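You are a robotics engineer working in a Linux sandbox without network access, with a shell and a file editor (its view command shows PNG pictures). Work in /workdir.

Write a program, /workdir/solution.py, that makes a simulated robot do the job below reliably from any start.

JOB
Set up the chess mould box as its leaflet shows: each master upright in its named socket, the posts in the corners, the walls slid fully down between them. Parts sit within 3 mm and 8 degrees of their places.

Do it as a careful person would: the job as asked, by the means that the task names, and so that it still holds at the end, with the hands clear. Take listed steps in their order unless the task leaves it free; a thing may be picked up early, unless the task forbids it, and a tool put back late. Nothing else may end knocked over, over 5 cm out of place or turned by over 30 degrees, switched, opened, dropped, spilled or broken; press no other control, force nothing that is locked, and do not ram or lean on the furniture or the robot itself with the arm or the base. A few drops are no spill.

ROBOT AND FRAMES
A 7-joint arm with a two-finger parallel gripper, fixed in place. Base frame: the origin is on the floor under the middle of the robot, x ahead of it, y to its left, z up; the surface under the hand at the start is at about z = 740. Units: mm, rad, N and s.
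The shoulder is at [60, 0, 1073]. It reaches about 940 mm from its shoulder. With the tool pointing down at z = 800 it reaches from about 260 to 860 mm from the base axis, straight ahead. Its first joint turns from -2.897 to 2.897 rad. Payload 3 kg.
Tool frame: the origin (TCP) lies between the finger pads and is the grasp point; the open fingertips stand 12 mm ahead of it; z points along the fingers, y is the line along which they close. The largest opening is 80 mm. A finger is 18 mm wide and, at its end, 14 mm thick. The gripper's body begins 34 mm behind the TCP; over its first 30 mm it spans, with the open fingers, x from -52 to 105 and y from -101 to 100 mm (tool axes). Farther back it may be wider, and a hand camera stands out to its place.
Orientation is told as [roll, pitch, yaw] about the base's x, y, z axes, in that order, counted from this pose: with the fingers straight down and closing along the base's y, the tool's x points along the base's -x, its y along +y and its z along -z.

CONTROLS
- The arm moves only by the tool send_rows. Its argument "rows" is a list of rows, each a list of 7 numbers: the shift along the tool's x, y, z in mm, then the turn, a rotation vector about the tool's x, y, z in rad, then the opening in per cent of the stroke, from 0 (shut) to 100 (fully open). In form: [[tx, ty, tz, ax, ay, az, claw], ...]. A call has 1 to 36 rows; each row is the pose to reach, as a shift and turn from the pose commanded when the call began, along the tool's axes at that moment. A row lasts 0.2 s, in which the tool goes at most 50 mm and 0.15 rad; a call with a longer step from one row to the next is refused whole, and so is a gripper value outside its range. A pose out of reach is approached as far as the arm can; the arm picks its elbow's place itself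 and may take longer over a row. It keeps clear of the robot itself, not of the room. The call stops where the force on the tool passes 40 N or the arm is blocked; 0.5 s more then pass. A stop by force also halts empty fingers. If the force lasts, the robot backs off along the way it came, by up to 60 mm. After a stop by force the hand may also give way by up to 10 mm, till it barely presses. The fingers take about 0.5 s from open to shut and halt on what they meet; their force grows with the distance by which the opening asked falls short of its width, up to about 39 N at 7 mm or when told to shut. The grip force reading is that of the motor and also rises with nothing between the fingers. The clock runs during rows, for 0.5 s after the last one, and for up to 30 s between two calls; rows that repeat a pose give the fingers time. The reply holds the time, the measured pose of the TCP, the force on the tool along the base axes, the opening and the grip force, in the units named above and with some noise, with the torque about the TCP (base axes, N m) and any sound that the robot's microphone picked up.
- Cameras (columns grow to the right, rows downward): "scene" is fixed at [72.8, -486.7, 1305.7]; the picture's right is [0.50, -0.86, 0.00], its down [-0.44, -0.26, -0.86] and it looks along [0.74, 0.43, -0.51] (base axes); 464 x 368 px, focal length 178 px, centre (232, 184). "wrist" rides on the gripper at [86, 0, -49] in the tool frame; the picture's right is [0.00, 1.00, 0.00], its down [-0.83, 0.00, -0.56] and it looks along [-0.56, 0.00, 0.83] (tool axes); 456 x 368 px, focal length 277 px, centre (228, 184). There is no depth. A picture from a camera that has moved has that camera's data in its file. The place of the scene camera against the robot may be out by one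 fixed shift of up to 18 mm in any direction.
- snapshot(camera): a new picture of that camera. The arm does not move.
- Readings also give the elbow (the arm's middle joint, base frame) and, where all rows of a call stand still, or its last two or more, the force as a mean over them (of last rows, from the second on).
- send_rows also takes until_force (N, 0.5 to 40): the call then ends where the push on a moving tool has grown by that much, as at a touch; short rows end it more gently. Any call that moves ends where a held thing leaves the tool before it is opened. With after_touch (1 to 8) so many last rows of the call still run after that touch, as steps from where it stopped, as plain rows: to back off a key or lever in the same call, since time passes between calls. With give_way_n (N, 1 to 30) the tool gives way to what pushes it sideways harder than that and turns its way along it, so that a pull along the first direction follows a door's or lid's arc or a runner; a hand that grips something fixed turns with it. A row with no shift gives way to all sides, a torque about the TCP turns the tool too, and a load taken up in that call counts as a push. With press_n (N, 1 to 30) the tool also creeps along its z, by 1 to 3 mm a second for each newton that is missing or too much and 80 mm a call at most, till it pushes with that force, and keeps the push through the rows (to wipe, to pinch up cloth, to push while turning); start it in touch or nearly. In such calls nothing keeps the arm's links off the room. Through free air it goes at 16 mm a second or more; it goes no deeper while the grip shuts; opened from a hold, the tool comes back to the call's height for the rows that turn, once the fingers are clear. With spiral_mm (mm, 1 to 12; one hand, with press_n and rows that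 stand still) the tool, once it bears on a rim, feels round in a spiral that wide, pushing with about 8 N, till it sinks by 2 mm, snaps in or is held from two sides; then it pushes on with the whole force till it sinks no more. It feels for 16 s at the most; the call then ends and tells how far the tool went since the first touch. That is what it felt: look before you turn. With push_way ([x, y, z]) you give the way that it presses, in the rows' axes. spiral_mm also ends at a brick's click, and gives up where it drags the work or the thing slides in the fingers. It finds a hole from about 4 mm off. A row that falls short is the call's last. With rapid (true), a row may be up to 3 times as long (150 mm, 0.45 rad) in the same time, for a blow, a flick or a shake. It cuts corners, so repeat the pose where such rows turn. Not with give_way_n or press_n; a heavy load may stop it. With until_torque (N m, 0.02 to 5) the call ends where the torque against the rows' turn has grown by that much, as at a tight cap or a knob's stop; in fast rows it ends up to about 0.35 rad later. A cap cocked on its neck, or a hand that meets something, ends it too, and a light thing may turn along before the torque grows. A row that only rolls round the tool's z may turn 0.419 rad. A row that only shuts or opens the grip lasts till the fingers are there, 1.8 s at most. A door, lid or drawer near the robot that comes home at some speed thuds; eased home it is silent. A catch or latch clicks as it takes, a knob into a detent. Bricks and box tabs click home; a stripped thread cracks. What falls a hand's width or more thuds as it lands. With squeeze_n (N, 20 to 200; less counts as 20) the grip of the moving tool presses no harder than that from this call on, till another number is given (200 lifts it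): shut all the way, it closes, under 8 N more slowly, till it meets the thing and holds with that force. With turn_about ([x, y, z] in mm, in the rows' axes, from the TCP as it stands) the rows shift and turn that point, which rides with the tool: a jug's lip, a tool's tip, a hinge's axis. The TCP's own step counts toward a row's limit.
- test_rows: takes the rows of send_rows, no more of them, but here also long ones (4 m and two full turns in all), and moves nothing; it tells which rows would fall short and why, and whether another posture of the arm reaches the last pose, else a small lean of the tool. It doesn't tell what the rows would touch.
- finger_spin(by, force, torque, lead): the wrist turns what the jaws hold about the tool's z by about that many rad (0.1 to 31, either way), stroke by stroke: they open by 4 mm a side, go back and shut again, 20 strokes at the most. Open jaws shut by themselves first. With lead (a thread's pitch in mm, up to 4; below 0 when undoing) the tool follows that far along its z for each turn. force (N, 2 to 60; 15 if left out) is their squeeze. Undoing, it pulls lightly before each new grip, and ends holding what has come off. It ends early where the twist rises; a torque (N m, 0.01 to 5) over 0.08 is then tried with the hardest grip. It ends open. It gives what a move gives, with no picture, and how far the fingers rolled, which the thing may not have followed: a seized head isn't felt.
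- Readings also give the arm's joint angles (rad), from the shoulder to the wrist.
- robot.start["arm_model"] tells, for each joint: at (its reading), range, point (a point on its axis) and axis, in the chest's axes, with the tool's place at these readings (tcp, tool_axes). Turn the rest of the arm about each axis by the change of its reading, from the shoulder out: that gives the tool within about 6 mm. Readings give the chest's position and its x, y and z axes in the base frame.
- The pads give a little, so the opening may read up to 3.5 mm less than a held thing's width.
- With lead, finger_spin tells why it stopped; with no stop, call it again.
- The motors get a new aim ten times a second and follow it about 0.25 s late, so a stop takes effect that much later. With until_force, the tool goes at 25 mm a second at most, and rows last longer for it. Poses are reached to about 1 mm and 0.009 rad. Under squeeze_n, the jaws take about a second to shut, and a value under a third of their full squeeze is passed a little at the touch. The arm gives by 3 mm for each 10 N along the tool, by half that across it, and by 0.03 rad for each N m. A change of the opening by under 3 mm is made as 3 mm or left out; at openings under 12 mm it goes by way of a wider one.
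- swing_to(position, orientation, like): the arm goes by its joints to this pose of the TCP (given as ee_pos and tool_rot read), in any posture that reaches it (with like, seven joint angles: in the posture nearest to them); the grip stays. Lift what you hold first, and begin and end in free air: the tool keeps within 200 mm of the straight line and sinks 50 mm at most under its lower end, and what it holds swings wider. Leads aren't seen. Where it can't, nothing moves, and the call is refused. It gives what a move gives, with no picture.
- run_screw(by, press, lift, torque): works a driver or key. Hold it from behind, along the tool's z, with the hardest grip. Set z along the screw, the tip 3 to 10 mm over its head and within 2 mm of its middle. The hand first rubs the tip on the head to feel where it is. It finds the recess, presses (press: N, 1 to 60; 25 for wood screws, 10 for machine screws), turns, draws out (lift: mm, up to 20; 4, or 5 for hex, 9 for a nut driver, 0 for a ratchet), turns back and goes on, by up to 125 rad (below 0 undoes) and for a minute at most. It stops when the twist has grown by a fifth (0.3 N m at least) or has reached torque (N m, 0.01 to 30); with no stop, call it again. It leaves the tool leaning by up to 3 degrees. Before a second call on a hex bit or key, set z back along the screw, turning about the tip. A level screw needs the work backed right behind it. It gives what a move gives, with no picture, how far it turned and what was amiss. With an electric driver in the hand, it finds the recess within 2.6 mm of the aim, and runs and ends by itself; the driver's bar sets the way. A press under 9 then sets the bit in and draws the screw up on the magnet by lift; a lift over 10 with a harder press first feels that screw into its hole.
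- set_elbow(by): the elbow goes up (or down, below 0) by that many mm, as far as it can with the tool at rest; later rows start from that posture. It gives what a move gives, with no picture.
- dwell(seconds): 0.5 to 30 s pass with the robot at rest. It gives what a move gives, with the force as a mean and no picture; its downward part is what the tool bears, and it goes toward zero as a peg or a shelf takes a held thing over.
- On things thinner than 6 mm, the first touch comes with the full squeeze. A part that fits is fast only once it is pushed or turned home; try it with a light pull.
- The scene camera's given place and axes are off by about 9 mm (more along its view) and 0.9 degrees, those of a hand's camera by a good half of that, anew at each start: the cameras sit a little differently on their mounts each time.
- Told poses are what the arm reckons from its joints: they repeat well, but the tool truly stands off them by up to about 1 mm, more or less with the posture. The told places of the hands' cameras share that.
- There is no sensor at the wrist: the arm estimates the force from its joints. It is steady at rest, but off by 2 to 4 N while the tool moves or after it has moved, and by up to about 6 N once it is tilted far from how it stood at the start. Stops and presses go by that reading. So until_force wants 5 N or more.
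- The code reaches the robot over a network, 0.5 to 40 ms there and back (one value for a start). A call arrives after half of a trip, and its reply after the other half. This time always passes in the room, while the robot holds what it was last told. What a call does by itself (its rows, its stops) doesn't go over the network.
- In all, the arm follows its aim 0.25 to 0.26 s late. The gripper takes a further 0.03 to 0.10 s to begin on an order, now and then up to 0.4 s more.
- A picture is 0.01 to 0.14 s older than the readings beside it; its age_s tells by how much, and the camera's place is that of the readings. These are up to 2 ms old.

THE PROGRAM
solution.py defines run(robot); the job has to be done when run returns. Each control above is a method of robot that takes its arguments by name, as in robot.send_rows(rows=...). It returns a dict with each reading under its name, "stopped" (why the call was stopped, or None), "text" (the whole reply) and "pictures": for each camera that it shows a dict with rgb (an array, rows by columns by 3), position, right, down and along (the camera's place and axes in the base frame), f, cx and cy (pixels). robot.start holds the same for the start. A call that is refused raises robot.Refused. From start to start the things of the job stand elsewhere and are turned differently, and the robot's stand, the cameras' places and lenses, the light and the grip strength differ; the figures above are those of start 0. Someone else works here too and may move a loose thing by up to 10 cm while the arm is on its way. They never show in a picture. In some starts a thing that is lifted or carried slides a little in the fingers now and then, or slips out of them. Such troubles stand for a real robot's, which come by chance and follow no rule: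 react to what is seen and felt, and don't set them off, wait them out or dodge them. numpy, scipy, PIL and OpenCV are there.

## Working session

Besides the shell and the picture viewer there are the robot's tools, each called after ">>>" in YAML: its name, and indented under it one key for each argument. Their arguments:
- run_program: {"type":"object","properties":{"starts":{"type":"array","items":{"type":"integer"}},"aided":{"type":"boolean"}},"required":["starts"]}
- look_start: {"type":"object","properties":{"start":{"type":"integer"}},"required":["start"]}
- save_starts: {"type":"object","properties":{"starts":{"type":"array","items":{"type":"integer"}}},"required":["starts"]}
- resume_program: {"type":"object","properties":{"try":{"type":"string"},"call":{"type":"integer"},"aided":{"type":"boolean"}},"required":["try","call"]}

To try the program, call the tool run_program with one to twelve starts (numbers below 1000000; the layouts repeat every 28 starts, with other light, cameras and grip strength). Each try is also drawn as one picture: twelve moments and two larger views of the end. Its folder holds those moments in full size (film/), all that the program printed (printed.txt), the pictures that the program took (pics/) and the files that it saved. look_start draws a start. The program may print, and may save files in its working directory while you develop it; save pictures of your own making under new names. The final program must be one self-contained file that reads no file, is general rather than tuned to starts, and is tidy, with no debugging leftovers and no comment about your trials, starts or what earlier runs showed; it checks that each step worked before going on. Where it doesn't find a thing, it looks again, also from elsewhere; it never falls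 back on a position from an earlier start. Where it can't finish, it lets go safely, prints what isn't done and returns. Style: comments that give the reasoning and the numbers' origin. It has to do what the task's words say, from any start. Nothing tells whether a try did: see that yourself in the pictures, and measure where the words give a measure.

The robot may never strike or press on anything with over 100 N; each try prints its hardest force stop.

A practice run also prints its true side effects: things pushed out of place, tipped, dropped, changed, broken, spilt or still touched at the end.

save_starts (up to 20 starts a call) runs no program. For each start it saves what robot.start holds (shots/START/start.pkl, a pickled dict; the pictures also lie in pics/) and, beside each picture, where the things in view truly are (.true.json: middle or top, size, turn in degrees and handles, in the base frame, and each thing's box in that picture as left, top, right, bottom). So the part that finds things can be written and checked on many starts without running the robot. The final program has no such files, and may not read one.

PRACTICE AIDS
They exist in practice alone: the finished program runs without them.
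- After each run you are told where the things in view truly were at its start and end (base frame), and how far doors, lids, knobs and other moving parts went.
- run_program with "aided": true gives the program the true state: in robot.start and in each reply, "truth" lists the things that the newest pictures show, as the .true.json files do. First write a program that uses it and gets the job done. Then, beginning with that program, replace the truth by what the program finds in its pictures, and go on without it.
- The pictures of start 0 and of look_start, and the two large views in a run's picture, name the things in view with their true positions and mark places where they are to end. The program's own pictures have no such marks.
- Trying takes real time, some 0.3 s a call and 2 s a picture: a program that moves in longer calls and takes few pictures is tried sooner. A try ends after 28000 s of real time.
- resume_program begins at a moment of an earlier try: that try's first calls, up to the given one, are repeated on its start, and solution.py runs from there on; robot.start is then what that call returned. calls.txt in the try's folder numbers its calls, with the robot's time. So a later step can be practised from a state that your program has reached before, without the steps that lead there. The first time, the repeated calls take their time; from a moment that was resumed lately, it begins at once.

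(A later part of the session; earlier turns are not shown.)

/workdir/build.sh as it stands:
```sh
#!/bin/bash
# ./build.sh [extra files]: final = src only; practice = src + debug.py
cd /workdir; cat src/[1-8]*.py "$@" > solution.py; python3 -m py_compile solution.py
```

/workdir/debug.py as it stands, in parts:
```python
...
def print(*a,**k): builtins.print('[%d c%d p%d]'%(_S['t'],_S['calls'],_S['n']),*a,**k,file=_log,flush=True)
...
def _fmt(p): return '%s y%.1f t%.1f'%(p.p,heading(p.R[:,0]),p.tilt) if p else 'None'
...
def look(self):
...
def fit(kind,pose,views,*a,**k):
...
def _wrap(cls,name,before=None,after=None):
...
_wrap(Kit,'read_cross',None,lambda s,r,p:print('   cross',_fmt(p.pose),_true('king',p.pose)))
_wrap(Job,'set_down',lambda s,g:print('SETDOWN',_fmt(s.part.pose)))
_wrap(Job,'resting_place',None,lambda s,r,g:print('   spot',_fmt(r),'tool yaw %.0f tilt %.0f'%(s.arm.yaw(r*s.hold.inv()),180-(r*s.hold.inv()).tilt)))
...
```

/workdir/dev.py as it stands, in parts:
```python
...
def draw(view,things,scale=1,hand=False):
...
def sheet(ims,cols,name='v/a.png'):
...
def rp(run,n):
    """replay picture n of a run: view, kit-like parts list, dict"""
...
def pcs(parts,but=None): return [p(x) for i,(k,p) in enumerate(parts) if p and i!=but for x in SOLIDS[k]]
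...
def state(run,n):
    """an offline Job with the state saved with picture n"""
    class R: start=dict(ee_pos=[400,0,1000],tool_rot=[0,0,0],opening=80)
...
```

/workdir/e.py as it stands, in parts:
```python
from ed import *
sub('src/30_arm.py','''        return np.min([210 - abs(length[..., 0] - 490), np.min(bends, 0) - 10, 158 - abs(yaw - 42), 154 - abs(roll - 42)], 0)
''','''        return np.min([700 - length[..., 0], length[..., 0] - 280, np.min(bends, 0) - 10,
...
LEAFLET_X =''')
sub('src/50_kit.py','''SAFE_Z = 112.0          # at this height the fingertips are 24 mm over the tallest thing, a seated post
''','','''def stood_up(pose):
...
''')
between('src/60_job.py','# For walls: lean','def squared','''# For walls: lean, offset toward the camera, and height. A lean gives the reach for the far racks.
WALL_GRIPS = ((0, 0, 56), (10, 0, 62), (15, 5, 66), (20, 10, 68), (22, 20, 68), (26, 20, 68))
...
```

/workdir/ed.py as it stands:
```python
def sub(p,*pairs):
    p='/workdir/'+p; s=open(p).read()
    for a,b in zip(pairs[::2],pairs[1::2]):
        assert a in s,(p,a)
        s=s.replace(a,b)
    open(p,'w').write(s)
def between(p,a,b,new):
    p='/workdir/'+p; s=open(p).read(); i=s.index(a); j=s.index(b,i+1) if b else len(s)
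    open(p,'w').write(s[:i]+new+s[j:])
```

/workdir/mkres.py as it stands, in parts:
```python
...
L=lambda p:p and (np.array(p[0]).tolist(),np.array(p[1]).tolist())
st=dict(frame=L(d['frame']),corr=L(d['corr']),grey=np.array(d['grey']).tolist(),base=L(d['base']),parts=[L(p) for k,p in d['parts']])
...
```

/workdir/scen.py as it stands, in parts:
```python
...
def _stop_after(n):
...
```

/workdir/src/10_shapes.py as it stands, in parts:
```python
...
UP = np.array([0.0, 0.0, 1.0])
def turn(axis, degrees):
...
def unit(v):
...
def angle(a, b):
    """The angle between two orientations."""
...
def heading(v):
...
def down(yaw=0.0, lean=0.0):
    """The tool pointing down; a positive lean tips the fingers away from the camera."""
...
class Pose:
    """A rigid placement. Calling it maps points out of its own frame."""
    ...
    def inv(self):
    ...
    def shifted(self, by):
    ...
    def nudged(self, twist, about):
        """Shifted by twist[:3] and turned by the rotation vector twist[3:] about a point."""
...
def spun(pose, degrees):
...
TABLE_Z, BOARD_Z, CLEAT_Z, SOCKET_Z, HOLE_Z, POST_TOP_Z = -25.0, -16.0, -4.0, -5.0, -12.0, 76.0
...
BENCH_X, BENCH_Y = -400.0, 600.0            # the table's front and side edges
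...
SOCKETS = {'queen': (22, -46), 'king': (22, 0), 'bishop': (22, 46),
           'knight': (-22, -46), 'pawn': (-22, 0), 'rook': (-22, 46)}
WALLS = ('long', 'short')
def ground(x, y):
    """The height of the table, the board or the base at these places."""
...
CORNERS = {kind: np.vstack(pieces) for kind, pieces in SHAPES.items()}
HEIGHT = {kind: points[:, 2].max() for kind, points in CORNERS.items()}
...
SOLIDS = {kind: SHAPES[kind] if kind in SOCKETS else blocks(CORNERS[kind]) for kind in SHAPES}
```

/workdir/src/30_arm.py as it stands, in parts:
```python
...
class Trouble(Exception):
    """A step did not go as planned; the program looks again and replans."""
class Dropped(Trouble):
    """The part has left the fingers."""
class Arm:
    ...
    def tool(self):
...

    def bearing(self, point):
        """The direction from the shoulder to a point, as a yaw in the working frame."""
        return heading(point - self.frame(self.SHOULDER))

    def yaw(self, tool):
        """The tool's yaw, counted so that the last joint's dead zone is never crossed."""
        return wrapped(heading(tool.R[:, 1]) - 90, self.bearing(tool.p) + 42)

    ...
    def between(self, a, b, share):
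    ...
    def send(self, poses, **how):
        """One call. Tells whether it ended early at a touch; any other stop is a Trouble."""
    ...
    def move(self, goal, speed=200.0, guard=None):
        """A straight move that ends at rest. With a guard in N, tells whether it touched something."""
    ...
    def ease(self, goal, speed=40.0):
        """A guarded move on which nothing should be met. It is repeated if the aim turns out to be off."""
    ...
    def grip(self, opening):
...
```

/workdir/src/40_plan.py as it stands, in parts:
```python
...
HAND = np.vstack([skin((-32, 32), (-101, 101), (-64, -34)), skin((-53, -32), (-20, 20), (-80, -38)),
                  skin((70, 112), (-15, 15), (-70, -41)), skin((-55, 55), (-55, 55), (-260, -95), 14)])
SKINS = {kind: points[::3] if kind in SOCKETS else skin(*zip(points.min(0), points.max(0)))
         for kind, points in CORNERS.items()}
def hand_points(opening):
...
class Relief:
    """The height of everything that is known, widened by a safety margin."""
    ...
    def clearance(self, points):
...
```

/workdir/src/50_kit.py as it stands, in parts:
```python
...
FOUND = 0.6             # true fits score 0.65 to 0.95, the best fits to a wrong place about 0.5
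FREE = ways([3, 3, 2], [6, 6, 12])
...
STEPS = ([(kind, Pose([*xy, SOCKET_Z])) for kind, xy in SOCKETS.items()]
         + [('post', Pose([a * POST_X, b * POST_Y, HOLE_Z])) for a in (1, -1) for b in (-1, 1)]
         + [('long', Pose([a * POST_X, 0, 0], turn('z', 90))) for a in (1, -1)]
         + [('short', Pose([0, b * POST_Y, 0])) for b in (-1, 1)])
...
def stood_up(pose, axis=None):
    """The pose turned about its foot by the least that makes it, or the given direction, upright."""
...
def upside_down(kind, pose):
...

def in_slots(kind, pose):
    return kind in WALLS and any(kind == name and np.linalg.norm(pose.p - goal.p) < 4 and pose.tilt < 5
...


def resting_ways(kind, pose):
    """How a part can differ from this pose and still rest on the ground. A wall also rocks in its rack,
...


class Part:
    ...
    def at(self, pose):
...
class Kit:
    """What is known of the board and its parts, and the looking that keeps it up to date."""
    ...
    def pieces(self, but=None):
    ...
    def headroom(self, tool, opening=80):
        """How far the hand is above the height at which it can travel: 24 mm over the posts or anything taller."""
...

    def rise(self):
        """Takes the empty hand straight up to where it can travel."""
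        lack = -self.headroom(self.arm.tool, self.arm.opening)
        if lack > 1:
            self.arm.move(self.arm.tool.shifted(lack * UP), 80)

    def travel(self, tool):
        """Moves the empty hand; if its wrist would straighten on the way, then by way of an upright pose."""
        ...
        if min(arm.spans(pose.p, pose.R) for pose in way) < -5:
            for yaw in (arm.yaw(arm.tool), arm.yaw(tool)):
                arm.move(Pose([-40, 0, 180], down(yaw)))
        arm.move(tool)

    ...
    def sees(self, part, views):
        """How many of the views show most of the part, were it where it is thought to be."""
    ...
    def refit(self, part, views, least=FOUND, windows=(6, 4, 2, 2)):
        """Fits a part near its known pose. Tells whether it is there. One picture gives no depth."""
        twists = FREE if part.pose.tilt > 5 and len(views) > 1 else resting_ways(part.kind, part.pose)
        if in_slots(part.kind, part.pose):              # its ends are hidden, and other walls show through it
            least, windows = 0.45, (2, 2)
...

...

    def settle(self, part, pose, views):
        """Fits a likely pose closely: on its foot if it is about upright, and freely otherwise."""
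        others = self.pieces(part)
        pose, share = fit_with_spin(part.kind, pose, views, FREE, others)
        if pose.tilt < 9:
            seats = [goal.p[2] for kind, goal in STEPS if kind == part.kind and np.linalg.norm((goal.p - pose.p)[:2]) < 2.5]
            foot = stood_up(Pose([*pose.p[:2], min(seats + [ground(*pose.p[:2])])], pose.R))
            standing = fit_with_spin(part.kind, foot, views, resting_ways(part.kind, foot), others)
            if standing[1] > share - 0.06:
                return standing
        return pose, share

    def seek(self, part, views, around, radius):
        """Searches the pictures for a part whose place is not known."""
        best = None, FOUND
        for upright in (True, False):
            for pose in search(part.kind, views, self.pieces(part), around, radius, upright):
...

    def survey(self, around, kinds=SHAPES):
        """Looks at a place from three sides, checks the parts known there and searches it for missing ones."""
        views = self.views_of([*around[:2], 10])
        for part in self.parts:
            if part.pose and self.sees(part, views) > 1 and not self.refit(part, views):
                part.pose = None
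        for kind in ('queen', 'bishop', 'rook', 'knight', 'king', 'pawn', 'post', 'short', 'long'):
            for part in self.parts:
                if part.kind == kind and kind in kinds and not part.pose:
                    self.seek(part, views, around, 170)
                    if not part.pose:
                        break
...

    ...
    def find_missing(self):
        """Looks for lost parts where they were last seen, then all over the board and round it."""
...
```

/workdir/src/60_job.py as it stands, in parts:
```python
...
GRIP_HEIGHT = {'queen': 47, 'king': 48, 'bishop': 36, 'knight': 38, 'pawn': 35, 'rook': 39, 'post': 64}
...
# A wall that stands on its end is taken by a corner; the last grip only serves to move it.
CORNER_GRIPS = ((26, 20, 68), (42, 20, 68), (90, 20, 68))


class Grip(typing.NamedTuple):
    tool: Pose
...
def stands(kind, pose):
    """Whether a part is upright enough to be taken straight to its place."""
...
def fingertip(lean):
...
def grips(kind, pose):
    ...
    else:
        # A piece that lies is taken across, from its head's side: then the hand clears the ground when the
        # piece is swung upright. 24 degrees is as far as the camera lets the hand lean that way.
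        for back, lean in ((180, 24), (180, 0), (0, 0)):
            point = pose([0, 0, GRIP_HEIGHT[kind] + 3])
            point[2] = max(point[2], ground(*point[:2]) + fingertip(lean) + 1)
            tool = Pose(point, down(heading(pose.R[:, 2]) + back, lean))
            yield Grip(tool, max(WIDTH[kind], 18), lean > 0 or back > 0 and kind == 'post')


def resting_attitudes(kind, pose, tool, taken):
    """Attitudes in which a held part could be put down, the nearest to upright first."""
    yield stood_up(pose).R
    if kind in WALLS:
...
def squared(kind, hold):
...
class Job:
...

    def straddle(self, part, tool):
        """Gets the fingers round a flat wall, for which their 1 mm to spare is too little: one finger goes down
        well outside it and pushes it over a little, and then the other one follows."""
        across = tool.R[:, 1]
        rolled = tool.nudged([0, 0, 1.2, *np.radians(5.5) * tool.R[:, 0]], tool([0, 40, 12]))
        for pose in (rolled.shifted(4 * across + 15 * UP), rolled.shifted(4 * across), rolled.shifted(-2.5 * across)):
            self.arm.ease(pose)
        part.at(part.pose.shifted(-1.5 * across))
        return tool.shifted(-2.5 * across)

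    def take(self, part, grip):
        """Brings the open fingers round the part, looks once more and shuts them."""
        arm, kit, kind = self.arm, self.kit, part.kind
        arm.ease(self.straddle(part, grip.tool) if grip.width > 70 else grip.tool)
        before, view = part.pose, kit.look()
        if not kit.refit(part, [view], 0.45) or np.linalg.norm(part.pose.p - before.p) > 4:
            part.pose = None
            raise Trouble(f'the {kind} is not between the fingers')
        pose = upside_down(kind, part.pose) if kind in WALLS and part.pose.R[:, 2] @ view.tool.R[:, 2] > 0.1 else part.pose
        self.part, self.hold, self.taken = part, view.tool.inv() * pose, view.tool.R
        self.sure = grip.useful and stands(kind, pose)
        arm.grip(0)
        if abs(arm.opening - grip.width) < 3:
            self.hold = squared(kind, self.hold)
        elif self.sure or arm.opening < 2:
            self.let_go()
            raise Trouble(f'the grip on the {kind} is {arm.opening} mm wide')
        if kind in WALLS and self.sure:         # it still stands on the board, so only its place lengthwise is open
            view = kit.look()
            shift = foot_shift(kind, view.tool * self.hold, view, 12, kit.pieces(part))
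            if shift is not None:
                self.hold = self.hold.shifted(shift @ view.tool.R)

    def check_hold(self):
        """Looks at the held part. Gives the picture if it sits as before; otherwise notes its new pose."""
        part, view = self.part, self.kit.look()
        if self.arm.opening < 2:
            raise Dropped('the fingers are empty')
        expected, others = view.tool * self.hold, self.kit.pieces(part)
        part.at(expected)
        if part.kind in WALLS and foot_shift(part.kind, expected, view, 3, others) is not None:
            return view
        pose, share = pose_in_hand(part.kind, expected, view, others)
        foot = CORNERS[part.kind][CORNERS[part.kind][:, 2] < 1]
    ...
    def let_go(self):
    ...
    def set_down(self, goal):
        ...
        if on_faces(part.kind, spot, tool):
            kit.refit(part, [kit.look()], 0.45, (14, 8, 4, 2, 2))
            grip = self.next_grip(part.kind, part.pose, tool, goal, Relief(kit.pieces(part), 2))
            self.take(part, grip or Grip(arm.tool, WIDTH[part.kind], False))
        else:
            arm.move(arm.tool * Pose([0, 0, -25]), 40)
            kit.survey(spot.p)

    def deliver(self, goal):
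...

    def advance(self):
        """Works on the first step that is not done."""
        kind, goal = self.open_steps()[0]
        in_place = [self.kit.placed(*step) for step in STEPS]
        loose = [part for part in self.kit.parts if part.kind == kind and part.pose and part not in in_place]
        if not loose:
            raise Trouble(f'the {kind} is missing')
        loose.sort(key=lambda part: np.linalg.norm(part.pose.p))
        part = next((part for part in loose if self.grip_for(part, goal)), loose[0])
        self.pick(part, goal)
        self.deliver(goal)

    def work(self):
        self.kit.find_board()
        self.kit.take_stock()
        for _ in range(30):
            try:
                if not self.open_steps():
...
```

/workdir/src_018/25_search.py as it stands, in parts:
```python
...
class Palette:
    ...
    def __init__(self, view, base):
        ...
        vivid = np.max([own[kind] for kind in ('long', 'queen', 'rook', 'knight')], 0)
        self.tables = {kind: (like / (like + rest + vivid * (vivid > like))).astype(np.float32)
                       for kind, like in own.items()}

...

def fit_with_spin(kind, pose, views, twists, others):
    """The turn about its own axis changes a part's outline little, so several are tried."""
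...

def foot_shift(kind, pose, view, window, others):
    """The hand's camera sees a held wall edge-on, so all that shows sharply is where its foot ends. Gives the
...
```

View /workdir/v/a.png

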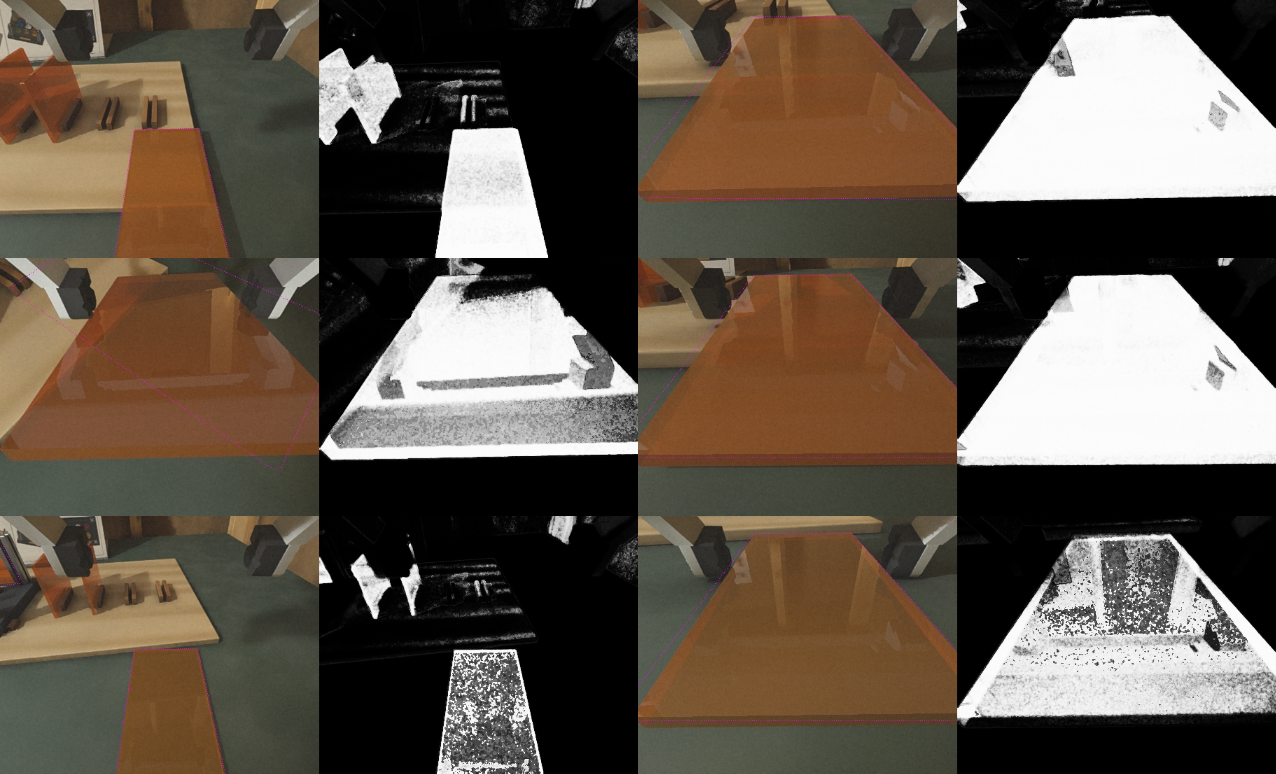

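```bash
cd /workdir && python3 - <<'EOF'
from ed import *
sub('src/25_search.py',"""        self.tables = {kind: (like / (like + rest + vivid * (vivid > like))).astype(np.float32)
                       for kind, like in own.items()}""","""        # The walls are translucent, and take on some of the colour behind them.
        self.tables = {kind: (like / (like + rest + vivid * (vivid > like) * (kind not in WALLS))).astype(np.float32)
                       for kind, like in own.items()}""")
EOF
python3 - <<'EOF'
from dev import *
for n in list(range(10,19))+list(range(24,33))+[40]:
    v,parts,d=rp('019_start7',n); i=[i for i,(k,p) in enumerate(parts) if k=='long' and p and p.tilt>50][0]
    p0=v.tool*Pose(*d['hold']) if d['held'] is not None else parts[i][1]
    p,q=fit('long',p0,[v],FREE,(24,12,6,3,2),pcs(parts,i)); h=v.tool.inv()*p; h0=v.tool.inv()*p0
    f=lambda h:'%s pitch %.1f roll %.1f yaw %.1f'%(h([0,0,39]),np.degrees(np.arctan(h.R[2,0]/h.R[0,0])),np.degrees(np.arcsin(h.R[1,1])),np.degrees(np.arcsin(h.R[1,0])))
    print(n,'q%.2f'%q,f(h),'| was',f(h0),'| slope %.1f'%np.degrees(np.arcsin(p.R[2,1])))
EOF
```

```text
10 q0.96 [ 2.32  0.34 13.17] pitch -14.7 roll 1.8 yaw -0.1 | was [ 2.62  1.16 12.08] pitch -15.0 roll -0.1 yaw 0.3 | slope 89.8
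11 q0.96 [ 2.34 -0.3  13.14] pitch -14.6 roll 2.1 yaw 0.0 | was [ 2.81  0.   12.03] pitch -15.1 roll -0.0 yaw -0.0 | slope 89.3
12 q0.95 [ 2.34 -0.3  13.15] pitch -14.7 roll 2.1 yaw 0.0 | was [ 2.81 -0.   12.03] pitch -15.1 roll -0.0 yaw -0.0 | slope 89.3
13 q0.95 [ 2.34 -0.3  13.12] pitch -14.6 roll 2.0 yaw -0.0 | was [ 2.81 -0.   12.03] pitch -15.1 roll -0.0 yaw -0.0 | slope 89.3
14 q0.94 [ 2.33 -0.32 13.1 ] pitch -14.6 roll 1.9 yaw -0.1 | was [ 2.81  0.   12.03] pitch -15.1 roll -0.0 yaw -0.0 | slope 89.3
15 q0.91 [ 2.35 -0.26 13.17] pitch -14.6 roll 2.2 yaw 0.1 | was [ 2.81  0.   12.03] pitch -15.1 roll -0.0 yaw -0.0 | slope 63.7
16 q0.83 [ 2.33 -0.18 13.24] pitch -14.7 roll 2.2 yaw 0.0 | was [ 2.81  0.   12.03] pitch -15.1 roll -0.0 yaw -0.0 | slope 37.2
17 q0.85 [ 2.43 -0.27 13.31] pitch -14.8 roll 1.9 yaw -0.1 | was [ 2.81  0.   12.03] pitch -15.1 roll -0.0 yaw -0.0 | slope 10.5
18 q0.83 [ 2.37 -0.17 13.22] pitch -14.7 roll 2.0 yaw -0.1 | was [ 2.81  0.   12.03] pitch -15.1 roll -0.0 yaw -0.0 | slope 0.0
24 q0.95 [ 4.12  0.   12.3 ] pitch -14.5 roll 0.8 yaw -0.1 | was [ 2.99  0.75 12.17] pitch -15.2 roll -0.1 yaw -0.0 | slope 82.9
25 q0.96 [ 4.19 -0.33 12.25] pitch -14.5 roll 1.0 yaw -0.2 | was [ 2.21  0.   12.47] pitch -15.2 roll 0.0 yaw -0.0 | slope 82.9
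26 q0.95 [ 4.17 -0.34 12.23] pitch -14.5 roll 1.0 yaw -0.2 | was [ 2.21  0.   12.47] pitch -15.2 roll 0.0 yaw -0.0 | slope 82.8
27 q0.95 [ 4.18 -0.33 12.24] pitch -14.5 roll 1.0 yaw -0.2 | was [ 2.21  0.   12.47] pitch -15.2 roll 0.0 yaw -0.0 | slope 82.9
28 q0.94 [ 4.17 -0.33 12.25] pitch -14.5 roll 1.0 yaw -0.2 | was [ 2.21  0.   12.47] pitch -15.2 roll 0.0 yaw -0.0 | slope 82.9
29 q0.96 [ 4.19 -0.26 12.32] pitch -14.5 roll 1.3 yaw -0.3 | was [ 2.21  0.   12.47] pitch -15.2 roll 0.0 yaw -0.0 | slope 69.2
30 q0.83 [ 4.15 -0.15 12.36] pitch -14.5 roll 1.4 yaw -0.4 | was [ 2.21 -0.   12.47] pitch -15.2 roll 0.0 yaw -0.0 | slope 41.7
31 q0.82 [ 4.28 -0.32 12.49] pitch -14.7 roll 0.9 yaw -0.1 | was [ 2.21 -0.   12.47] pitch -15.2 roll 0.0 yaw -0.0 | slope 14.1
32 q0.81 [ 4.22 -0.15 12.42] pitch -14.6 roll 1.1 yaw -0.2 | was [ 2.21  0.   12.47] pitch -15.2 roll 0.0 yaw -0.0 | slope 0.5
40 q0.90 [ 2.12  0.24 14.08] pitch -14.4 roll 1.0 yaw 0.2 | was [ 3.87  0.71 12.46] pitch -15.0 roll -0.1 yaw -0.1 | slope 89.8
```

```bash
cd /workdir && python3 - <<'EOF'
from ed import *
# --- arm: yaw counted from the flange
sub('src/30_arm.py','''    def bearing(self, point):
        """The direction from the shoulder to a point, as a yaw in the working frame."""
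        return heading(point - self.frame(self.SHOULDER))
''','''    def bearing(self, tool):
        """The direction from the shoulder to the wrist, as a yaw in the working frame."""
        return heading(tool([0, 0, -207]) - self.frame(self.SHOULDER))
''','self.bearing(tool.p) + 42','self.bearing(tool) + 42')
sub('src/50_kit.py','''            for yaw in (arm.yaw(arm.tool), arm.yaw(tool)):
                arm.move(Pose([-40, 0, 180], down(yaw)))
''','''            via = Pose([-40, 0, 220], down())
            for end in (arm.tool, tool):
                arm.move(Pose(via.p, down(arm.bearing(via) + arm.yaw(end) - arm.bearing(end))))
''')
between('src/50_kit.py','def in_slots','def resting_ways','''def levelled(kind, pose):
    """The pose set squarely on the ground, on its foot or, for a post or a wall, on the nearest of its faces."""
    axes = pose.R.T[2:] if kind in SOCKETS else np.vstack([pose.R.T, -pose.R.T])
    middle = pose([0, 0, HEIGHT[kind] / 2])
    R = stood_up(pose, axes[axes[:, 2].argmax()]).R
    pose = Pose(middle - HEIGHT[kind] / 2 * R[:, 2], R)
    return pose.shifted((ground(*middle[:2]) - pose(CORNERS[kind])[:, 2].min()) * UP)


def in_slots(kind, pose):
    return kind in WALLS and any(kind == name and np.linalg.norm(pose.p - goal.p) < 4 and pose.tilt < 5
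                                 for name, goal in STEPS)


''')
sub('src/50_kit.py','''    def rise(self):
        """Takes the empty hand straight up to where it can travel."""
        lack = -self.headroom(self.arm.tool, self.arm.opening)
        if lack > 1:
            self.arm.move(self.arm.tool.shifted(lack * UP), 80)
''','''    def rise(self, speed=80):
        """Takes the empty hand straight up to where it can travel."""
        lack = -self.headroom(self.arm.tool, self.arm.opening)
        if lack > 1:
            self.arm.move(self.arm.tool.shifted(lack * UP), speed)
''','''        """Fits a part near its known pose. Tells whether it is there. One picture gives no depth."""
        twists = FREE if part.pose.tilt > 5 and len(views) > 1 else resting_ways(part.kind, part.pose)
''','''        """Fits a part near its known pose. Tells whether it is there. One picture gives no depth,
        except for a fallen wall that is so near that it fills the picture."""
        askew = part.pose.tilt > 5 and abs(part.pose.R[2]).max() < 0.99999
        twists = FREE if askew and len(views) > 1 else resting_ways(part.kind, part.pose)
        if part.kind in WALLS and abs(unit(views[0].camera.p - part.pose.p) @ part.pose.R[:, 1]) > 0.3:
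            if views[0].depth(part.pose([0, 0, HEIGHT[part.kind] / 2])) < 130:
                twists, windows = FREE, (24, 12, 6, 3, 2)
''')
between('src/50_kit.py','    def settle','    def seek','''    def settle(self, part, pose, views):
        """Fits a likely pose closely: resting squarely if it about does, and freely otherwise."""
        kind, others = part.kind, self.pieces(part)
        pose, share = fit_with_spin(kind, pose, views, FREE, others)
        rest = levelled(kind, pose)
        if angle(rest.R, pose.R) < 9:
            for name, goal in STEPS:
                if name == kind and pose.tilt < 9 and np.linalg.norm((goal.p - rest.p)[:2]) < 2.5:
                    rest = Pose([*rest.p[:2], goal.p[2]], rest.R)
            poses = [rest] if pose.tilt > 9 else [spun(rest, spin) for spin in SPINS.get(kind, [0])]
            resting = best_fit(kind, poses, views, resting_ways(kind, rest), others)
            if resting[1] > share - 0.06:
                return resting
        return pose, share

''')
sub('src/50_kit.py',"pose, share = fit_with_spin(kind, pose, views, FREE, others)","pose, share = best_fit(kind, [spun(pose, spin) for spin in spins], views, FREE, others)",
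"kind, others = part.kind, self.pieces(part)\n","kind, others = part.kind, self.pieces(part)\n        # The turn about its own axis changes these parts' outlines little, so several are tried.\n        spins = {'knight': range(0, 360, 30), 'post': range(0, 90, 15)}.get(kind, [0])\n",
"""            poses = [rest] if pose.tilt > 9 else [spun(rest, spin) for spin in SPINS.get(kind, [0])]
""","""            poses = [spun(rest, spin) for spin in (spins if pose.tilt < 9 else [0])]
""",
"""        for part in self.parts:
            if part.pose and self.sees(part, views) > 1 and not self.refit(part, views):
                part.pose = None
""","""        for part in self.parts:
            if part.pose and self.sees(part, views) > 1:
                before, placed = part.pose, part not in self.loose()
                if not self.refit(part, views, 0.45 if placed else FOUND):
                    part.pose = None
                elif placed and np.linalg.norm(part.pose.p - before.p) < 4 and angle(part.pose.R, before.R) < 12:
                    part.pose = before          # it was checked from nearer when it was put there
""")
between('src/25_search.py','def fit_with_spin','def foot_shift','')
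open('src/50_kit.py','a').write('''
    def loose(self):
        in_place = [self.placed(*step) for step in STEPS]
        return [part for part in self.parts if part.pose and part not in in_place]
''')
# --- job
between('src/60_job.py','        # A piece that lies is taken across','def resting_attitudes','''        # A piece that lies is taken across, from its head's side: then the hand clears the ground when the
        # piece is swung upright. 24 degrees is as far as the camera lets the hand lean that way. Where there
        # is no room for that, other grips move it to a free place; it lines up with pads that come askew.
        for skew, height, back, lean in itertools.product((0, 20, -20, 35, -35), (GRIP_HEIGHT[kind] + 3, HEIGHT[kind] / 2),
                                                          (180, 0), (24, 0, -24)):
            point = pose([0, 0, height])
            point[2] = max(point[2], ground(*point[:2]) + fingertip(abs(lean)) + 1)
            useful = not skew and height > GRIP_HEIGHT[kind] and back and lean >= (0 if kind == 'post' else 24)
            yield Grip(Pose(point, down(heading(pose.R[:, 2]) + back + skew, lean)), 20 + abs(skew) / 2, useful)


''')
between('src/60_job.py','    def straddle','    def check_hold','''    def straddle(self, part, tool):
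        """Gets the fingers round a flat wall, for which their 1 mm to spare is too little: one finger goes down
        well outside it and pushes it over a little, and then the other one follows."""
        arm, before = self.arm, part.pose
        arm.ease(tool.shifted(15 * UP))
        if not self.kit.refit(part, [self.kit.look()]):
            raise Trouble('the wall is not under the fingers')
        tool = part.pose * before.inv() * tool
        across = tool.R[:, 1]
        rolled = tool.nudged([0, 0, 1.2, *np.radians(5.5) * tool.R[:, 0]], tool([0, 40, 12]))
        for pose in (rolled.shifted(4 * across + 10 * UP), rolled.shifted(4 * across), rolled.shifted(-2.5 * across)):
            arm.ease(pose)
        part.at(part.pose.shifted(-2 * across))
        return tool.shifted(-2.5 * across)

    def take(self, part, grip):
        """Brings the open fingers round the part, looks once more and shuts them."""
        arm, kit, kind = self.arm, self.kit, part.kind
        arm.ease(self.straddle(part, grip.tool) if grip.width > 70 else grip.tool)
        before, view = part.pose, kit.look()
        if not kit.refit(part, [view], 0.45) or np.linalg.norm(part.pose.p - before.p) > 4:
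            part.pose = None
            raise Trouble(f'the {kind} is not between the fingers')
        pose = upside_down(kind, part.pose) if kind in WALLS and part.pose.R[:, 2] @ view.tool.R[:, 2] > 0.1 else part.pose
        self.part, self.hold, self.taken = part, view.tool.inv() * pose, view.tool.R
        self.sure = grip.useful and stands(kind, pose)
        arm.grip(0)
        if abs(arm.opening - grip.width) < 3 or pose.tilt > 45 and kind not in WALLS and arm.opening > 2:
            self.hold = squared(kind, self.hold)
        elif self.sure or kind in WALLS or arm.opening < 2:
            self.let_go()
            raise Trouble(f'the grip on the {kind} is {arm.opening} mm wide')
        if kind in WALLS and self.sure:         # it still stands on the board, so only its place lengthwise is open
            view = kit.look()
            shift = foot_shift(kind, view.tool * self.hold, view, 12, kit.pieces(part))
            if shift is not None:
                self.hold = self.hold.shifted(shift @ view.tool.R)
        elif grip.width > 70:
            self.check_hold()

    def drag(self, part, goal):
        """Where there is no room to grip a fallen part, the fingertips are pressed on it and draw it into the open."""
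        arm, kit, kind, pose = self.arm, self.kit, part.kind, part.pose
        relief, wide = (Relief(kit.pieces(part), margin) for margin in (2, 10))
        own, hand = Relief([pose(piece) for piece in SOLIDS[kind]], 2), hand_points(0)
        tools = []
        for x, z in sorted(itertools.product((0, 0.6, -0.6), (0.5, 0.2, 0.8)), key=lambda xz: abs(xz[0]) + abs(xz[1] - 0.5)):
            for lean, yaw in itertools.product((0, 20), range(0, 360, 20)):
                tool = Pose(pose([x * CORNERS[kind][:, 0].max() * (kind in WALLS), 0, z * HEIGHT[kind]]), down(yaw, lean))
                tool = tool.shifted(-own.clearance(tool(hand[len(HAND):])) * UP)
                if self.allows(relief, tool, 0) and own.clearance(tool(HAND)) > 3:
                    tools.append(tool)
        body = pose(SKINS[kind])
        body = body[[relief.clearance(point[None]) > -3 for point in body]]     # the rest is where it bears
        shifts = []
        for direction in (turn('z', yaw)[:, 0] for yaw in range(0, 360, 15)):
            for length in itertools.takewhile(lambda length: relief.clearance(body + length * direction) > -4, range(10, 210, 10)):
                end = (levelled(kind, pose.shifted(length * direction)) if kind in WALLS else pose.shifted(length * direction))
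                end = end.shifted(-wide.clearance(end(SKINS[kind])) * UP)
                if length % 40 == 0 and end.p[0] > BENCH_X + 140:
                    free = end(CORNERS[kind])[:, 2].min() < BOARD_Z + 1 and self.choose_grip(kind, end, list(grips(kind, end)), goal, wide)
                    shifts.append((length if free else 1000 + end.p[0], length * direction))
        for _, shift in sorted(shifts, key=lambda option: option[0]):
            for tool in tools:
                way = [tool.shifted(share * shift) for share in np.linspace(0, 1, 31)]
                if all(self.allows(relief, pose, 0) for pose in way[::-2]):
                    kit.rise()
                    arm.claw = 0
                    kit.travel(tool.shifted(-min(kit.headroom(tool, 0), 0) * UP))
                    arm.ease(tool.shifted(5 * UP))
                    self.lower(tool, 20)
                    arm.send([arm.tool] * 3 + [pose.shifted(arm.tool.p - tool.p) for pose in way], press_n=8)
                    part.at(pose.shifted(shift))
                    part.pose = None
                    kit.find_missing()
                    return
        raise Trouble(f'there is no way to grip the {kind}')

''')
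sub('src/60_job.py','''        if part.kind in WALLS and foot_shift(part.kind, expected, view, 3, others) is not None:
            return view
''','''        if self.arm.opening > 70:               # a wall held by its edges shows its whole face
            if not self.kit.refit(part, [view]):
                raise Dropped('the wall is not where it should be in the fingers')
            pose = min(part.pose, upside_down(part.kind, part.pose), key=lambda pose: angle(pose.R, expected.R))
            self.hold = view.tool.inv() * pose
            return view if np.linalg.norm(pose.p - expected.p) < 3 and angle(pose.R, expected.R) < 1 else None
        if part.kind in WALLS and foot_shift(part.kind, expected, view, 3, others) is not None:
            return view
''','''            arm.move(arm.tool * Pose([0, 0, -25]), 40)
            kit.survey(spot.p)
''','''            kit.rise(30)
            kit.survey(spot.p)
''')
between('src/60_job.py','    def advance','    def work','''    def advance(self):
        """Works on the first step that is not done."""
        kind, goal = self.open_steps()[0]
        loose = [part for part in self.kit.loose() if part.kind == kind]
        if not loose:
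            raise Trouble(f'the {kind} is missing')
        loose.sort(key=lambda part: np.linalg.norm(part.pose.p))
        part = next((part for part in loose if self.grip_for(part, goal)), None)
        if part:
            self.pick(part, goal)
            self.deliver(goal)
        else:
            self.drag(loose[0], goal)

''')
sub('debug.py',"_wrap(Job,'set_down'","_wrap(Job,'drag',lambda s,p,g:print('DRAG',p.kind,_fmt(p.pose)))\n_wrap(Job,'set_down'")
EOF
python3 - <<'EOF'
from dev import *
job=state('018_start7',171); kind,goal=job.open_steps()[0]
part=[p for p in job.kit.parts if p.kind=='long' and p.pose.tilt>50][0]
job.kit.rise=lambda *a:None
def tr(t): print('tool',t.p,job.arm.yaw(t),180-t.tilt); job.arm.aim=job.arm.frame.inv()*t
job.kit.travel=tr; job.arm.ease=tr; job.lower=lambda *a:None; job.arm.send=lambda poses,**k:print(poses[-1].p-poses[0].p); job.kit.find_missing=lambda:None
t=time.time(); job.drag(part,goal); print(time.time()-t)
EOF
```

```text
tool [ -70.96 -308.95  116.31] 20.0 20.00000000000003
tool [ -70.96 -308.95   17.51] 20.0 20.00000000000003
[-56.57  56.57   0.  ]
0.3221743106842041
```

```bash
cd /workdir && python3 mkres.py 018_start7 171 && cat > s1.py <<'EOF'
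def _scenario(job):
    _stop_after(12)
EOF
cat >> scen.py <<'EOF'
_rec=Kit.recover
def recover(self,around):
    _S['rec']=_S.get('rec',0)+1
    if _S['rec']>4: raise _S['job'].arm.robot.Refused('practice limit')
    _rec(self,around)
Kit.recover=recover
EOF
./build.sh debug.py res.py scen.py s1.py
```

```text
calls 454 held None opening 12.8
```

>>> resume_program:
  try: "018_start7"
  call: 452
  aided: true

```text
start 7: the program ran to its end; ended at 939 s after 148 calls; force stops 0; side effects: none; picture: runs/020_start7/film.png
truly, at the start (base frame, mm): blue bishop master middle [660.0, -60.0, 775.0], turned -90.0 degrees; white king master middle [660.0, 5.0, 782.0], turned -90.0 degrees; red queen master middle [675.0, -138.0, 779.0], turned 2.0 degrees; green rook master middle [585.0, -60.0, 771.0], turned -90.0 degrees; grey pawn master middle [600.0, -130.0, 768.0], turned 147.0 degrees; yellow knight master middle [597.0, 16.0, 774.0], turned -27.0 degrees; slotted corner post middle [745.0, -135.0, 793.0], turned -90.0 degrees; slotted corner post middle [745.0, -80.0, 793.0], turned -90.0 degrees; slotted corner post middle [745.0, -25.0, 793.0], turned -90.0 degrees; slotted corner post middle [745.0, 30.0, 793.0], turned -90.0 degrees; long mould wall middle [660.0, -610.0, 788.0], turned 0.0 degrees; long mould wall middle [660.0, -555.0, 788.0], turned 0.0 degrees; short mould wall middle [660.0, -500.0, 788.0], turned 0.0 degrees; short mould wall middle [660.0, -445.0, 788.0], turned 0.0 degrees
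truly, at the end (base frame, mm): blue bishop master middle [682.0, -239.0, 786.0], turned -110.0 degrees; white king master middle [682.0, -285.0, 793.0], turned -88.0 degrees; red queen master middle [682.0, -331.0, 790.0], turned 5.0 degrees; green rook master middle [638.0, -238.0, 782.0], turned -92.0 degrees; grey pawn master middle [638.0, -285.0, 779.0], turned 145.0 degrees; yellow knight master middle [638.0, -330.0, 785.0], turned -90.0 degrees; slotted corner post middle [716.0, -366.0, 797.0], turned 180.0 degrees; slotted corner post middle [716.0, -202.0, 797.0], turned 0.0 degrees; slotted corner post middle [603.0, -367.0, 797.0], turned 0.0 degrees; slotted corner post middle [603.0, -202.0, 797.0], turned -90.0 degrees; long mould wall middle [604.0, -284.0, 804.0], turned -90.0 degrees; long mould wall middle [716.0, -284.0, 804.0], turned -90.0 degrees; short mould wall middle [660.0, -500.0, 788.0], turned 0.0 degrees; short mould wall middle [660.0, -445.0, 788.0], turned 0.0 degrees; mould base middle [659.0, -285.0, 757.0], turned -90.0 degrees; chess mould parts board middle [685.0, -285.0, 750.0], turned -90.0 degrees
```

```bash
cd /workdir && grep -v "hold True\|END\|  base" runs/020_start7/log.txt | cut -c1-170 | head -50
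```

```text
[0 c0 p0] DRAG long [ -58.7 -272.    -5.5] y-18.7 t92.5
[677 c3 p0]       stop: stopped in row 8: the force on the tool changed by as much as was asked; th [1.0, 1.9, 2.1] 0.0
[677 c3 p0]    lower left -8.4
[684 c4 p0] SURVEY [-115. -215.   -6.]
[697 c11 p3]    seek long [-178.3 -306.9  -17.4] y141.6 t87.0  (true-est [-1.3  1.5 -0.6] y-179 t93)
[697 c11 p3] PICK long [-178.3 -306.9  -17.4] y141.6 t87.0
[720 c24 p7]    gripped 76.8 yaw 142 tilt 12 q0.91 d[-0.   0.3  0.2]  (true-est [ 0.7 -0.8  1. ] y179 t93)
[720 c24 p7] SETDOWN [-178.3 -302.5  -18.1] y141.5 t86.9
[720 c24 p7]    spot [-216.  -220.    51.5] y-59.7 t90.0 tool yaw -176 tilt 75
[771 c48 p16]       WRIST [-1.159, 0.649, -0.019, 2.086, 1.766, 1.215, 0.412]
[772 c50 p17]       WRIST [-1.157, 0.67, -0.017, 2.073, 1.772, 1.216, 0.401]
[772 c50 p17]       stop: stopped in row 5: the force on the tool changed by as much as was asked; th [0.9, 4.3, 0.4] 76.8
[772 c50 p17]    lower left -0.2
[773 c51 p17]       WRIST [-1.157, 0.67, -0.017, 2.073, 1.772, 1.216, 0.401]
[779 c52 p17] SURVEY [-216. -220.   51.]
[796 c59 p20] PICK long [-217.9 -222.9   52.7] y-70.0 t90.4
[805 c65 p22]    gripped 4.8 yaw -86 tilt 48 q0.74 d[ 0.  -1.9  0. ]  (true-est [-0.4  1.1 -1.2] y73 t90)
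[805 c65 p22] SETDOWN [-217.1 -222.8   52.7] y-69.1 t90.4
[805 c65 p22]    spot [-228. -112.  -25.] y154.4 t0.4 tool yaw 154 tilt 42
[849 c87 p30]       stop: stopped in row 4: the force on the tool changed by as much as was asked; th [0.4, -2.8, -0.9] 4.8
[849 c87 p30]    lower left 1.3
[853 c91 p32] the long is not between the fingers; looking again
[861 c94 p33] SURVEY [-203. -121.   31.]
[871 c100 p36]    seek long [-227.5 -112.3  -25. ] y154.4 t0.1  (true-est [-1.2  1.5  0.4] y179 t0)
[871 c100 p36] PICK long [-227.5 -112.3  -25. ] y154.4 t0.1
[881 c107 p39]    gripped 4.8 yaw -26 tilt 0 q0.79 d[ 0.1  0.2 -0. ]  (true-est [-0.6  0.7  0.4] y179 t0)
[923 c139 p50]       stop: stopped in row 4: the force on the tool changed by as much as was asked; th [0.7, -0.5, 2.3] 4.8
[923 c139 p50]    lower left -0.4
[926 c142 p51]    DONE True long q0.82 d[ 0.1  0.  -0.2]  (true-est [0.  1.2 0.2] y-179 t0)
[926 c142 p51] SURVEY [0 0]
[938 c148 p54] the mould box is set up
[938 c148 p54] real 250 s, cpu 30 s
```

```bash
cd /workdir; sed -n '/c65 p22/,/c94 p33/p' runs/020_start7/log.txt | cut -c1-150; python3 - <<'EOF'
from dev import *
ims=[]
for n in (21,22,26,30,31,32):
    v,parts,d=rp('020_start7',n); T=[(k,p) for k,p in parts if p and k=='long']
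    if d['held'] is not None: T=[('long',v.tool*Pose(*d['hold']))]
    ims.append(draw(v,T,1))
    if n>30:
        i=[i for i,(k,p) in enumerate(parts) if k=='long' and p.p[0]<-100][0]; p=parts[i][1]
        for w in ((14,8,4,2,2),(6,4,2,2)):
            r=fit('long',p,[v],resting_ways('long',p),w,pcs(parts,i)); print(n,p.p,r[0].p,r[1],v.tool.p,180-v.tool.tilt)
sheet(ims,3)
EOF
```

```text
[805 c65 p22]    gripped 4.8 yaw -86 tilt 48 q0.74 d[ 0.  -1.9  0. ]  (true-est [-0.4  1.1 -1.2] y73 t90)
[805 c65 p22] SETDOWN [-217.1 -222.8   52.7] y-69.1 t90.4
[805 c65 p22]    spot [-228. -112.  -25.] y154.4 t0.4 tool yaw 154 tilt 42
[817 c67 p23]    hold True q0.74 d[ 0.  -1.9  0. ] at [-223. -145.   73.]  (true-est [-0.2  1.1 -0.8] y-124 t90)
[822 c70 p24]    hold True q0.74 d[ 0.  -1.9  0. ] at [-256. -190.   52.]  (true-est [-0.8  1.1 -1.6] y-179 t69)
[827 c73 p25]    hold True q0.74 d[ 0.  -1.9  0. ] at [-231. -217.   42.]  (true-est [-1.   0.8 -2.4] y179 t47)
[832 c76 p26]    hold True q0.74 d[ 0.  -1.9  0. ] at [-217. -195.   42.]  (true-est [-0.2  1.  -1.4] y-179 t26)
[837 c79 p27]    hold True q0.74 d[ 0.  -1.9  0. ] at [-254. -184.   54.]  (true-est [ 0.7  0.1 -1.7] y-179 t5)
[843 c82 p28]    hold True q0.74 d[ 0.  -1.9  0. ] at [-265. -191.  -19.]  (true-est [ 0.7  0.8 -1.2] y179 t0)
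[845 c84 p29]    hold True q0.74 d[ 0.  -1.9  0. ] at [-247. -151.  -19.]  (true-est [ 0.1  0.6 -1.5] y179 t0)
[848 c86 p30]    hold True q0.74 d[ 0.  -1.9  0. ] at [-229. -112.  -19.]  (true-est [ 0.1  0.2 -1.3] y179 t1)
[849 c87 p30]       stop: stopped in row 4: the force on the tool changed by as much as was asked; th [0.4, -2.8, -0.9] 4.8
[849 c87 p30]    lower left 1.3
[853 c91 p32] the long is not between the fingers; looking again
[861 c94 p33]    base q0.79 d[-0.1  0.3  0. ] [-0.8  0.   0. ] y0.0 t0.0
31 [-228. -112.  -25.] [-229.43 -107.77  -24.94] 0.9596223638019766 [-183.92 -133.37   41.82] 41.67522567709909
31 [-228. -112.  -25.] [-231.13 -111.2   -25.  ] 0.5012146992655959 [-183.92 -133.37   41.82] 41.67522567709909
32 [-229.43 -107.77  -24.94] [-225.17 -113.62  -25.  ] 0.6089813318916212 [-203.24 -121.18   31.34] 0.4658412821909792
32 [-229.43 -107.77  -24.94] [-228.84 -111.59  -24.91] 0.11076063363777512 [-203.24 -121.18   31.34] 0.4658412821909792
```

View /workdir/v/a.png

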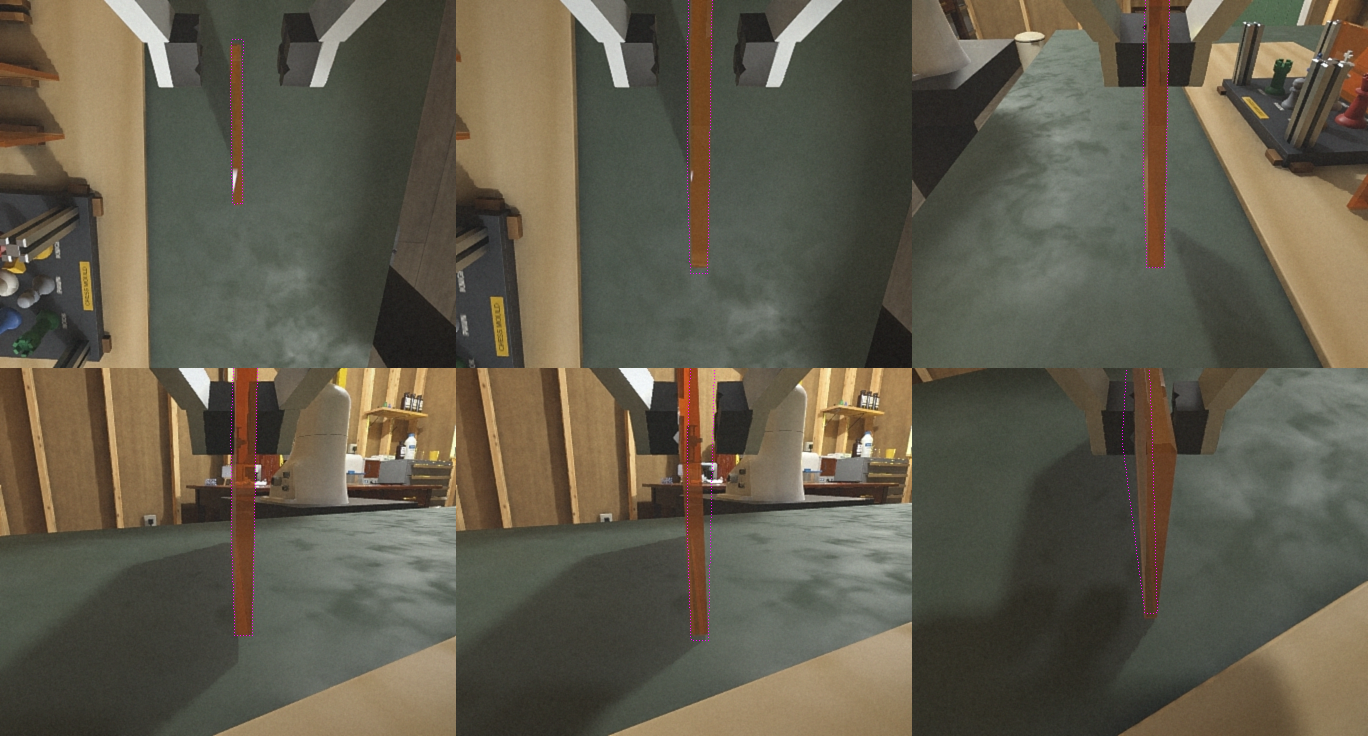

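```bash
cd /workdir && python3 - <<'EOF'
from ed import *
sub('src/60_job.py','''            kit.refit(part, [kit.look()], 0.45, (14, 8, 4, 2, 2))
''','''            lengthwise = ways([6, 0.5, 0], [1, 0, 0.2], spot.R)         # the fingers have settled the rest
            part.at(fit(part.kind, spot, [kit.look()], lengthwise, (14, 8, 4, 2, 2), kit.pieces(part))[0])
''','for _ in range(30):\n            try:','for _ in range(ROUNDS):\n            try:','class Grip(typing','''ROUNDS = 50         # 14 steps, and room for mishaps: standing up a fallen wall takes three or four rounds


class Grip(typing''',"(90, 20, 68))\n\n\nROUNDS","(90, 20, 68))\nROUNDS")
EOF
cat > scen.py <<'EOF'

# practice: topple the carried part at random points of its real route, to exercise the recovery
ROUNDS=150
def _stop_after(n):
    f=Job.open_steps
    Job.open_steps=lambda s:[st for st in f(s) if any(st[1] is t[1] for t in STEPS[:n])]
def _dropper(name):
    f=getattr(Job,name)
    def g(job,target):
        arm,kit,kind=job.arm,job.kit,job.part.kind
        if not _DROPS.get(kind): return f(job,target)
        how=_DROPS[kind].pop(0); _S['rec']=0; tilt={'long':9,'short':9,'post':22}.get(kind,50)
        out=unit(target.p*[1,1,0]); end=target.shifted(36*out+3*UP) if kind in WALLS else Pose([*target.p[:2],6],target.R)
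        route=job.route_to(end); L=np.cumsum([0]+[np.linalg.norm((a.p-b.p)[:2]) for a,b in zip(route,route[1:])])
        stop=min(how,1)*L[-1]
        for k,pose in enumerate(route):
            if L[k]>stop+.01: arm.ease(arm.between(route[k-1],pose,(stop-L[k-1])/(L[k]-L[k-1]))); break
            if np.linalg.norm(pose.p-arm.tool.p)+angle(pose.R,arm.tool.R)>2: arm.ease(pose)
        if how>1:
            leaning=Rotation.from_rotvec(np.radians(6)*np.cross(out,UP)).as_matrix()@target.R
            for h in (5,how): arm.ease(Pose(target.p+(15.5+(76-h)*.105)*out+h*UP,leaning)*job.hold.inv())
        else:
            rel=Relief(kit.pieces(job.part),2); p=arm.tool*job.hold
            for _ in range(200):
                a=_RNG.choice([0,180]) if kind in WALLS else _RNG.uniform(0,360); ax=p.R@turn('z',a)[:,0]
                q=p.nudged([0,0,0,*np.radians(tilt)*ax],p.p); q=q.shifted(max(0,1-rel.clearance(q(SKINS[kind])))*UP); t=q*job.hold.inv()
                if q.p[2]<p.p[2]+14 and job.allows(rel,t,70): arm.move(arm.tool.shifted((q.p[2]-p.p[2])*UP),40); arm.ease(t); break
            else: print('SCENARIO no tilt')
        print('SCENARIO drop',kind,how,_fmt(arm.tool*job.hold))
        job.part.at(arm.tool*job.hold); arm.grip(70 if how<=1 else 24); arm.move(arm.tool.shifted(50*UP),100); arm.grip(0)
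        raise Dropped('harness')
    setattr(Job,name,g)
_dropper('seat'); _dropper('slide_in')
_rec=Kit.recover
def recover(self,around):
    _S['rec']=_S.get('rec',0)+1
    if _S['rec']>6: raise _S['job'].arm.robot.Refused('practice limit')
    _rec(self,around)
Kit.recover=recover
EOF
cat > sc.sh <<'EOF'
#!/bin/bash
# sc.sh RUN KIND NTH STOP SEED "DROPS": build a resume scenario starting before the NTH pick of KIND; prints the call to resume at
cd /workdir; l=$(grep "PICK $2" runs/$1/log.txt | sed -n "$3p"); c=$(echo "$l" | sed -E 's/^\[[0-9]+ c([0-9]+).*/\1/'); p=$(echo "$l" | sed -E 's/^\[[0-9]+ c[0-9]+ p([0-9]+).*/\1/')
python3 mkres.py $1 $((p+1)) >/dev/null; printf "_stop_after($4); _RNG=np.random.default_rng($5); _DROPS=$6\n" > s1.py; ./build.sh debug.py res.py scen.py s1.py; echo resume $1 call $c
EOF
cat > sl.sh <<'EOF'
#!/bin/bash
grep -v "hold True\|END\|  base\|WRIST\|as much as was asked\|SURVEY\|lower left -\?[01]\.\|   cross" runs/$1*/log.txt | sed -E 's/^\[[0-9]+ /[/; s/ +/ /g' | cut -c1-150 | sed -n "${2:-1},${3:-80}p"
EOF
chmod +x sc.sh sl.sh; ./sc.sh 018_start14 long 1 14 1 "{'long':[.15,.6,1],'short':[.3,45]}"
```

```text
resume 018_start14 call 321
```

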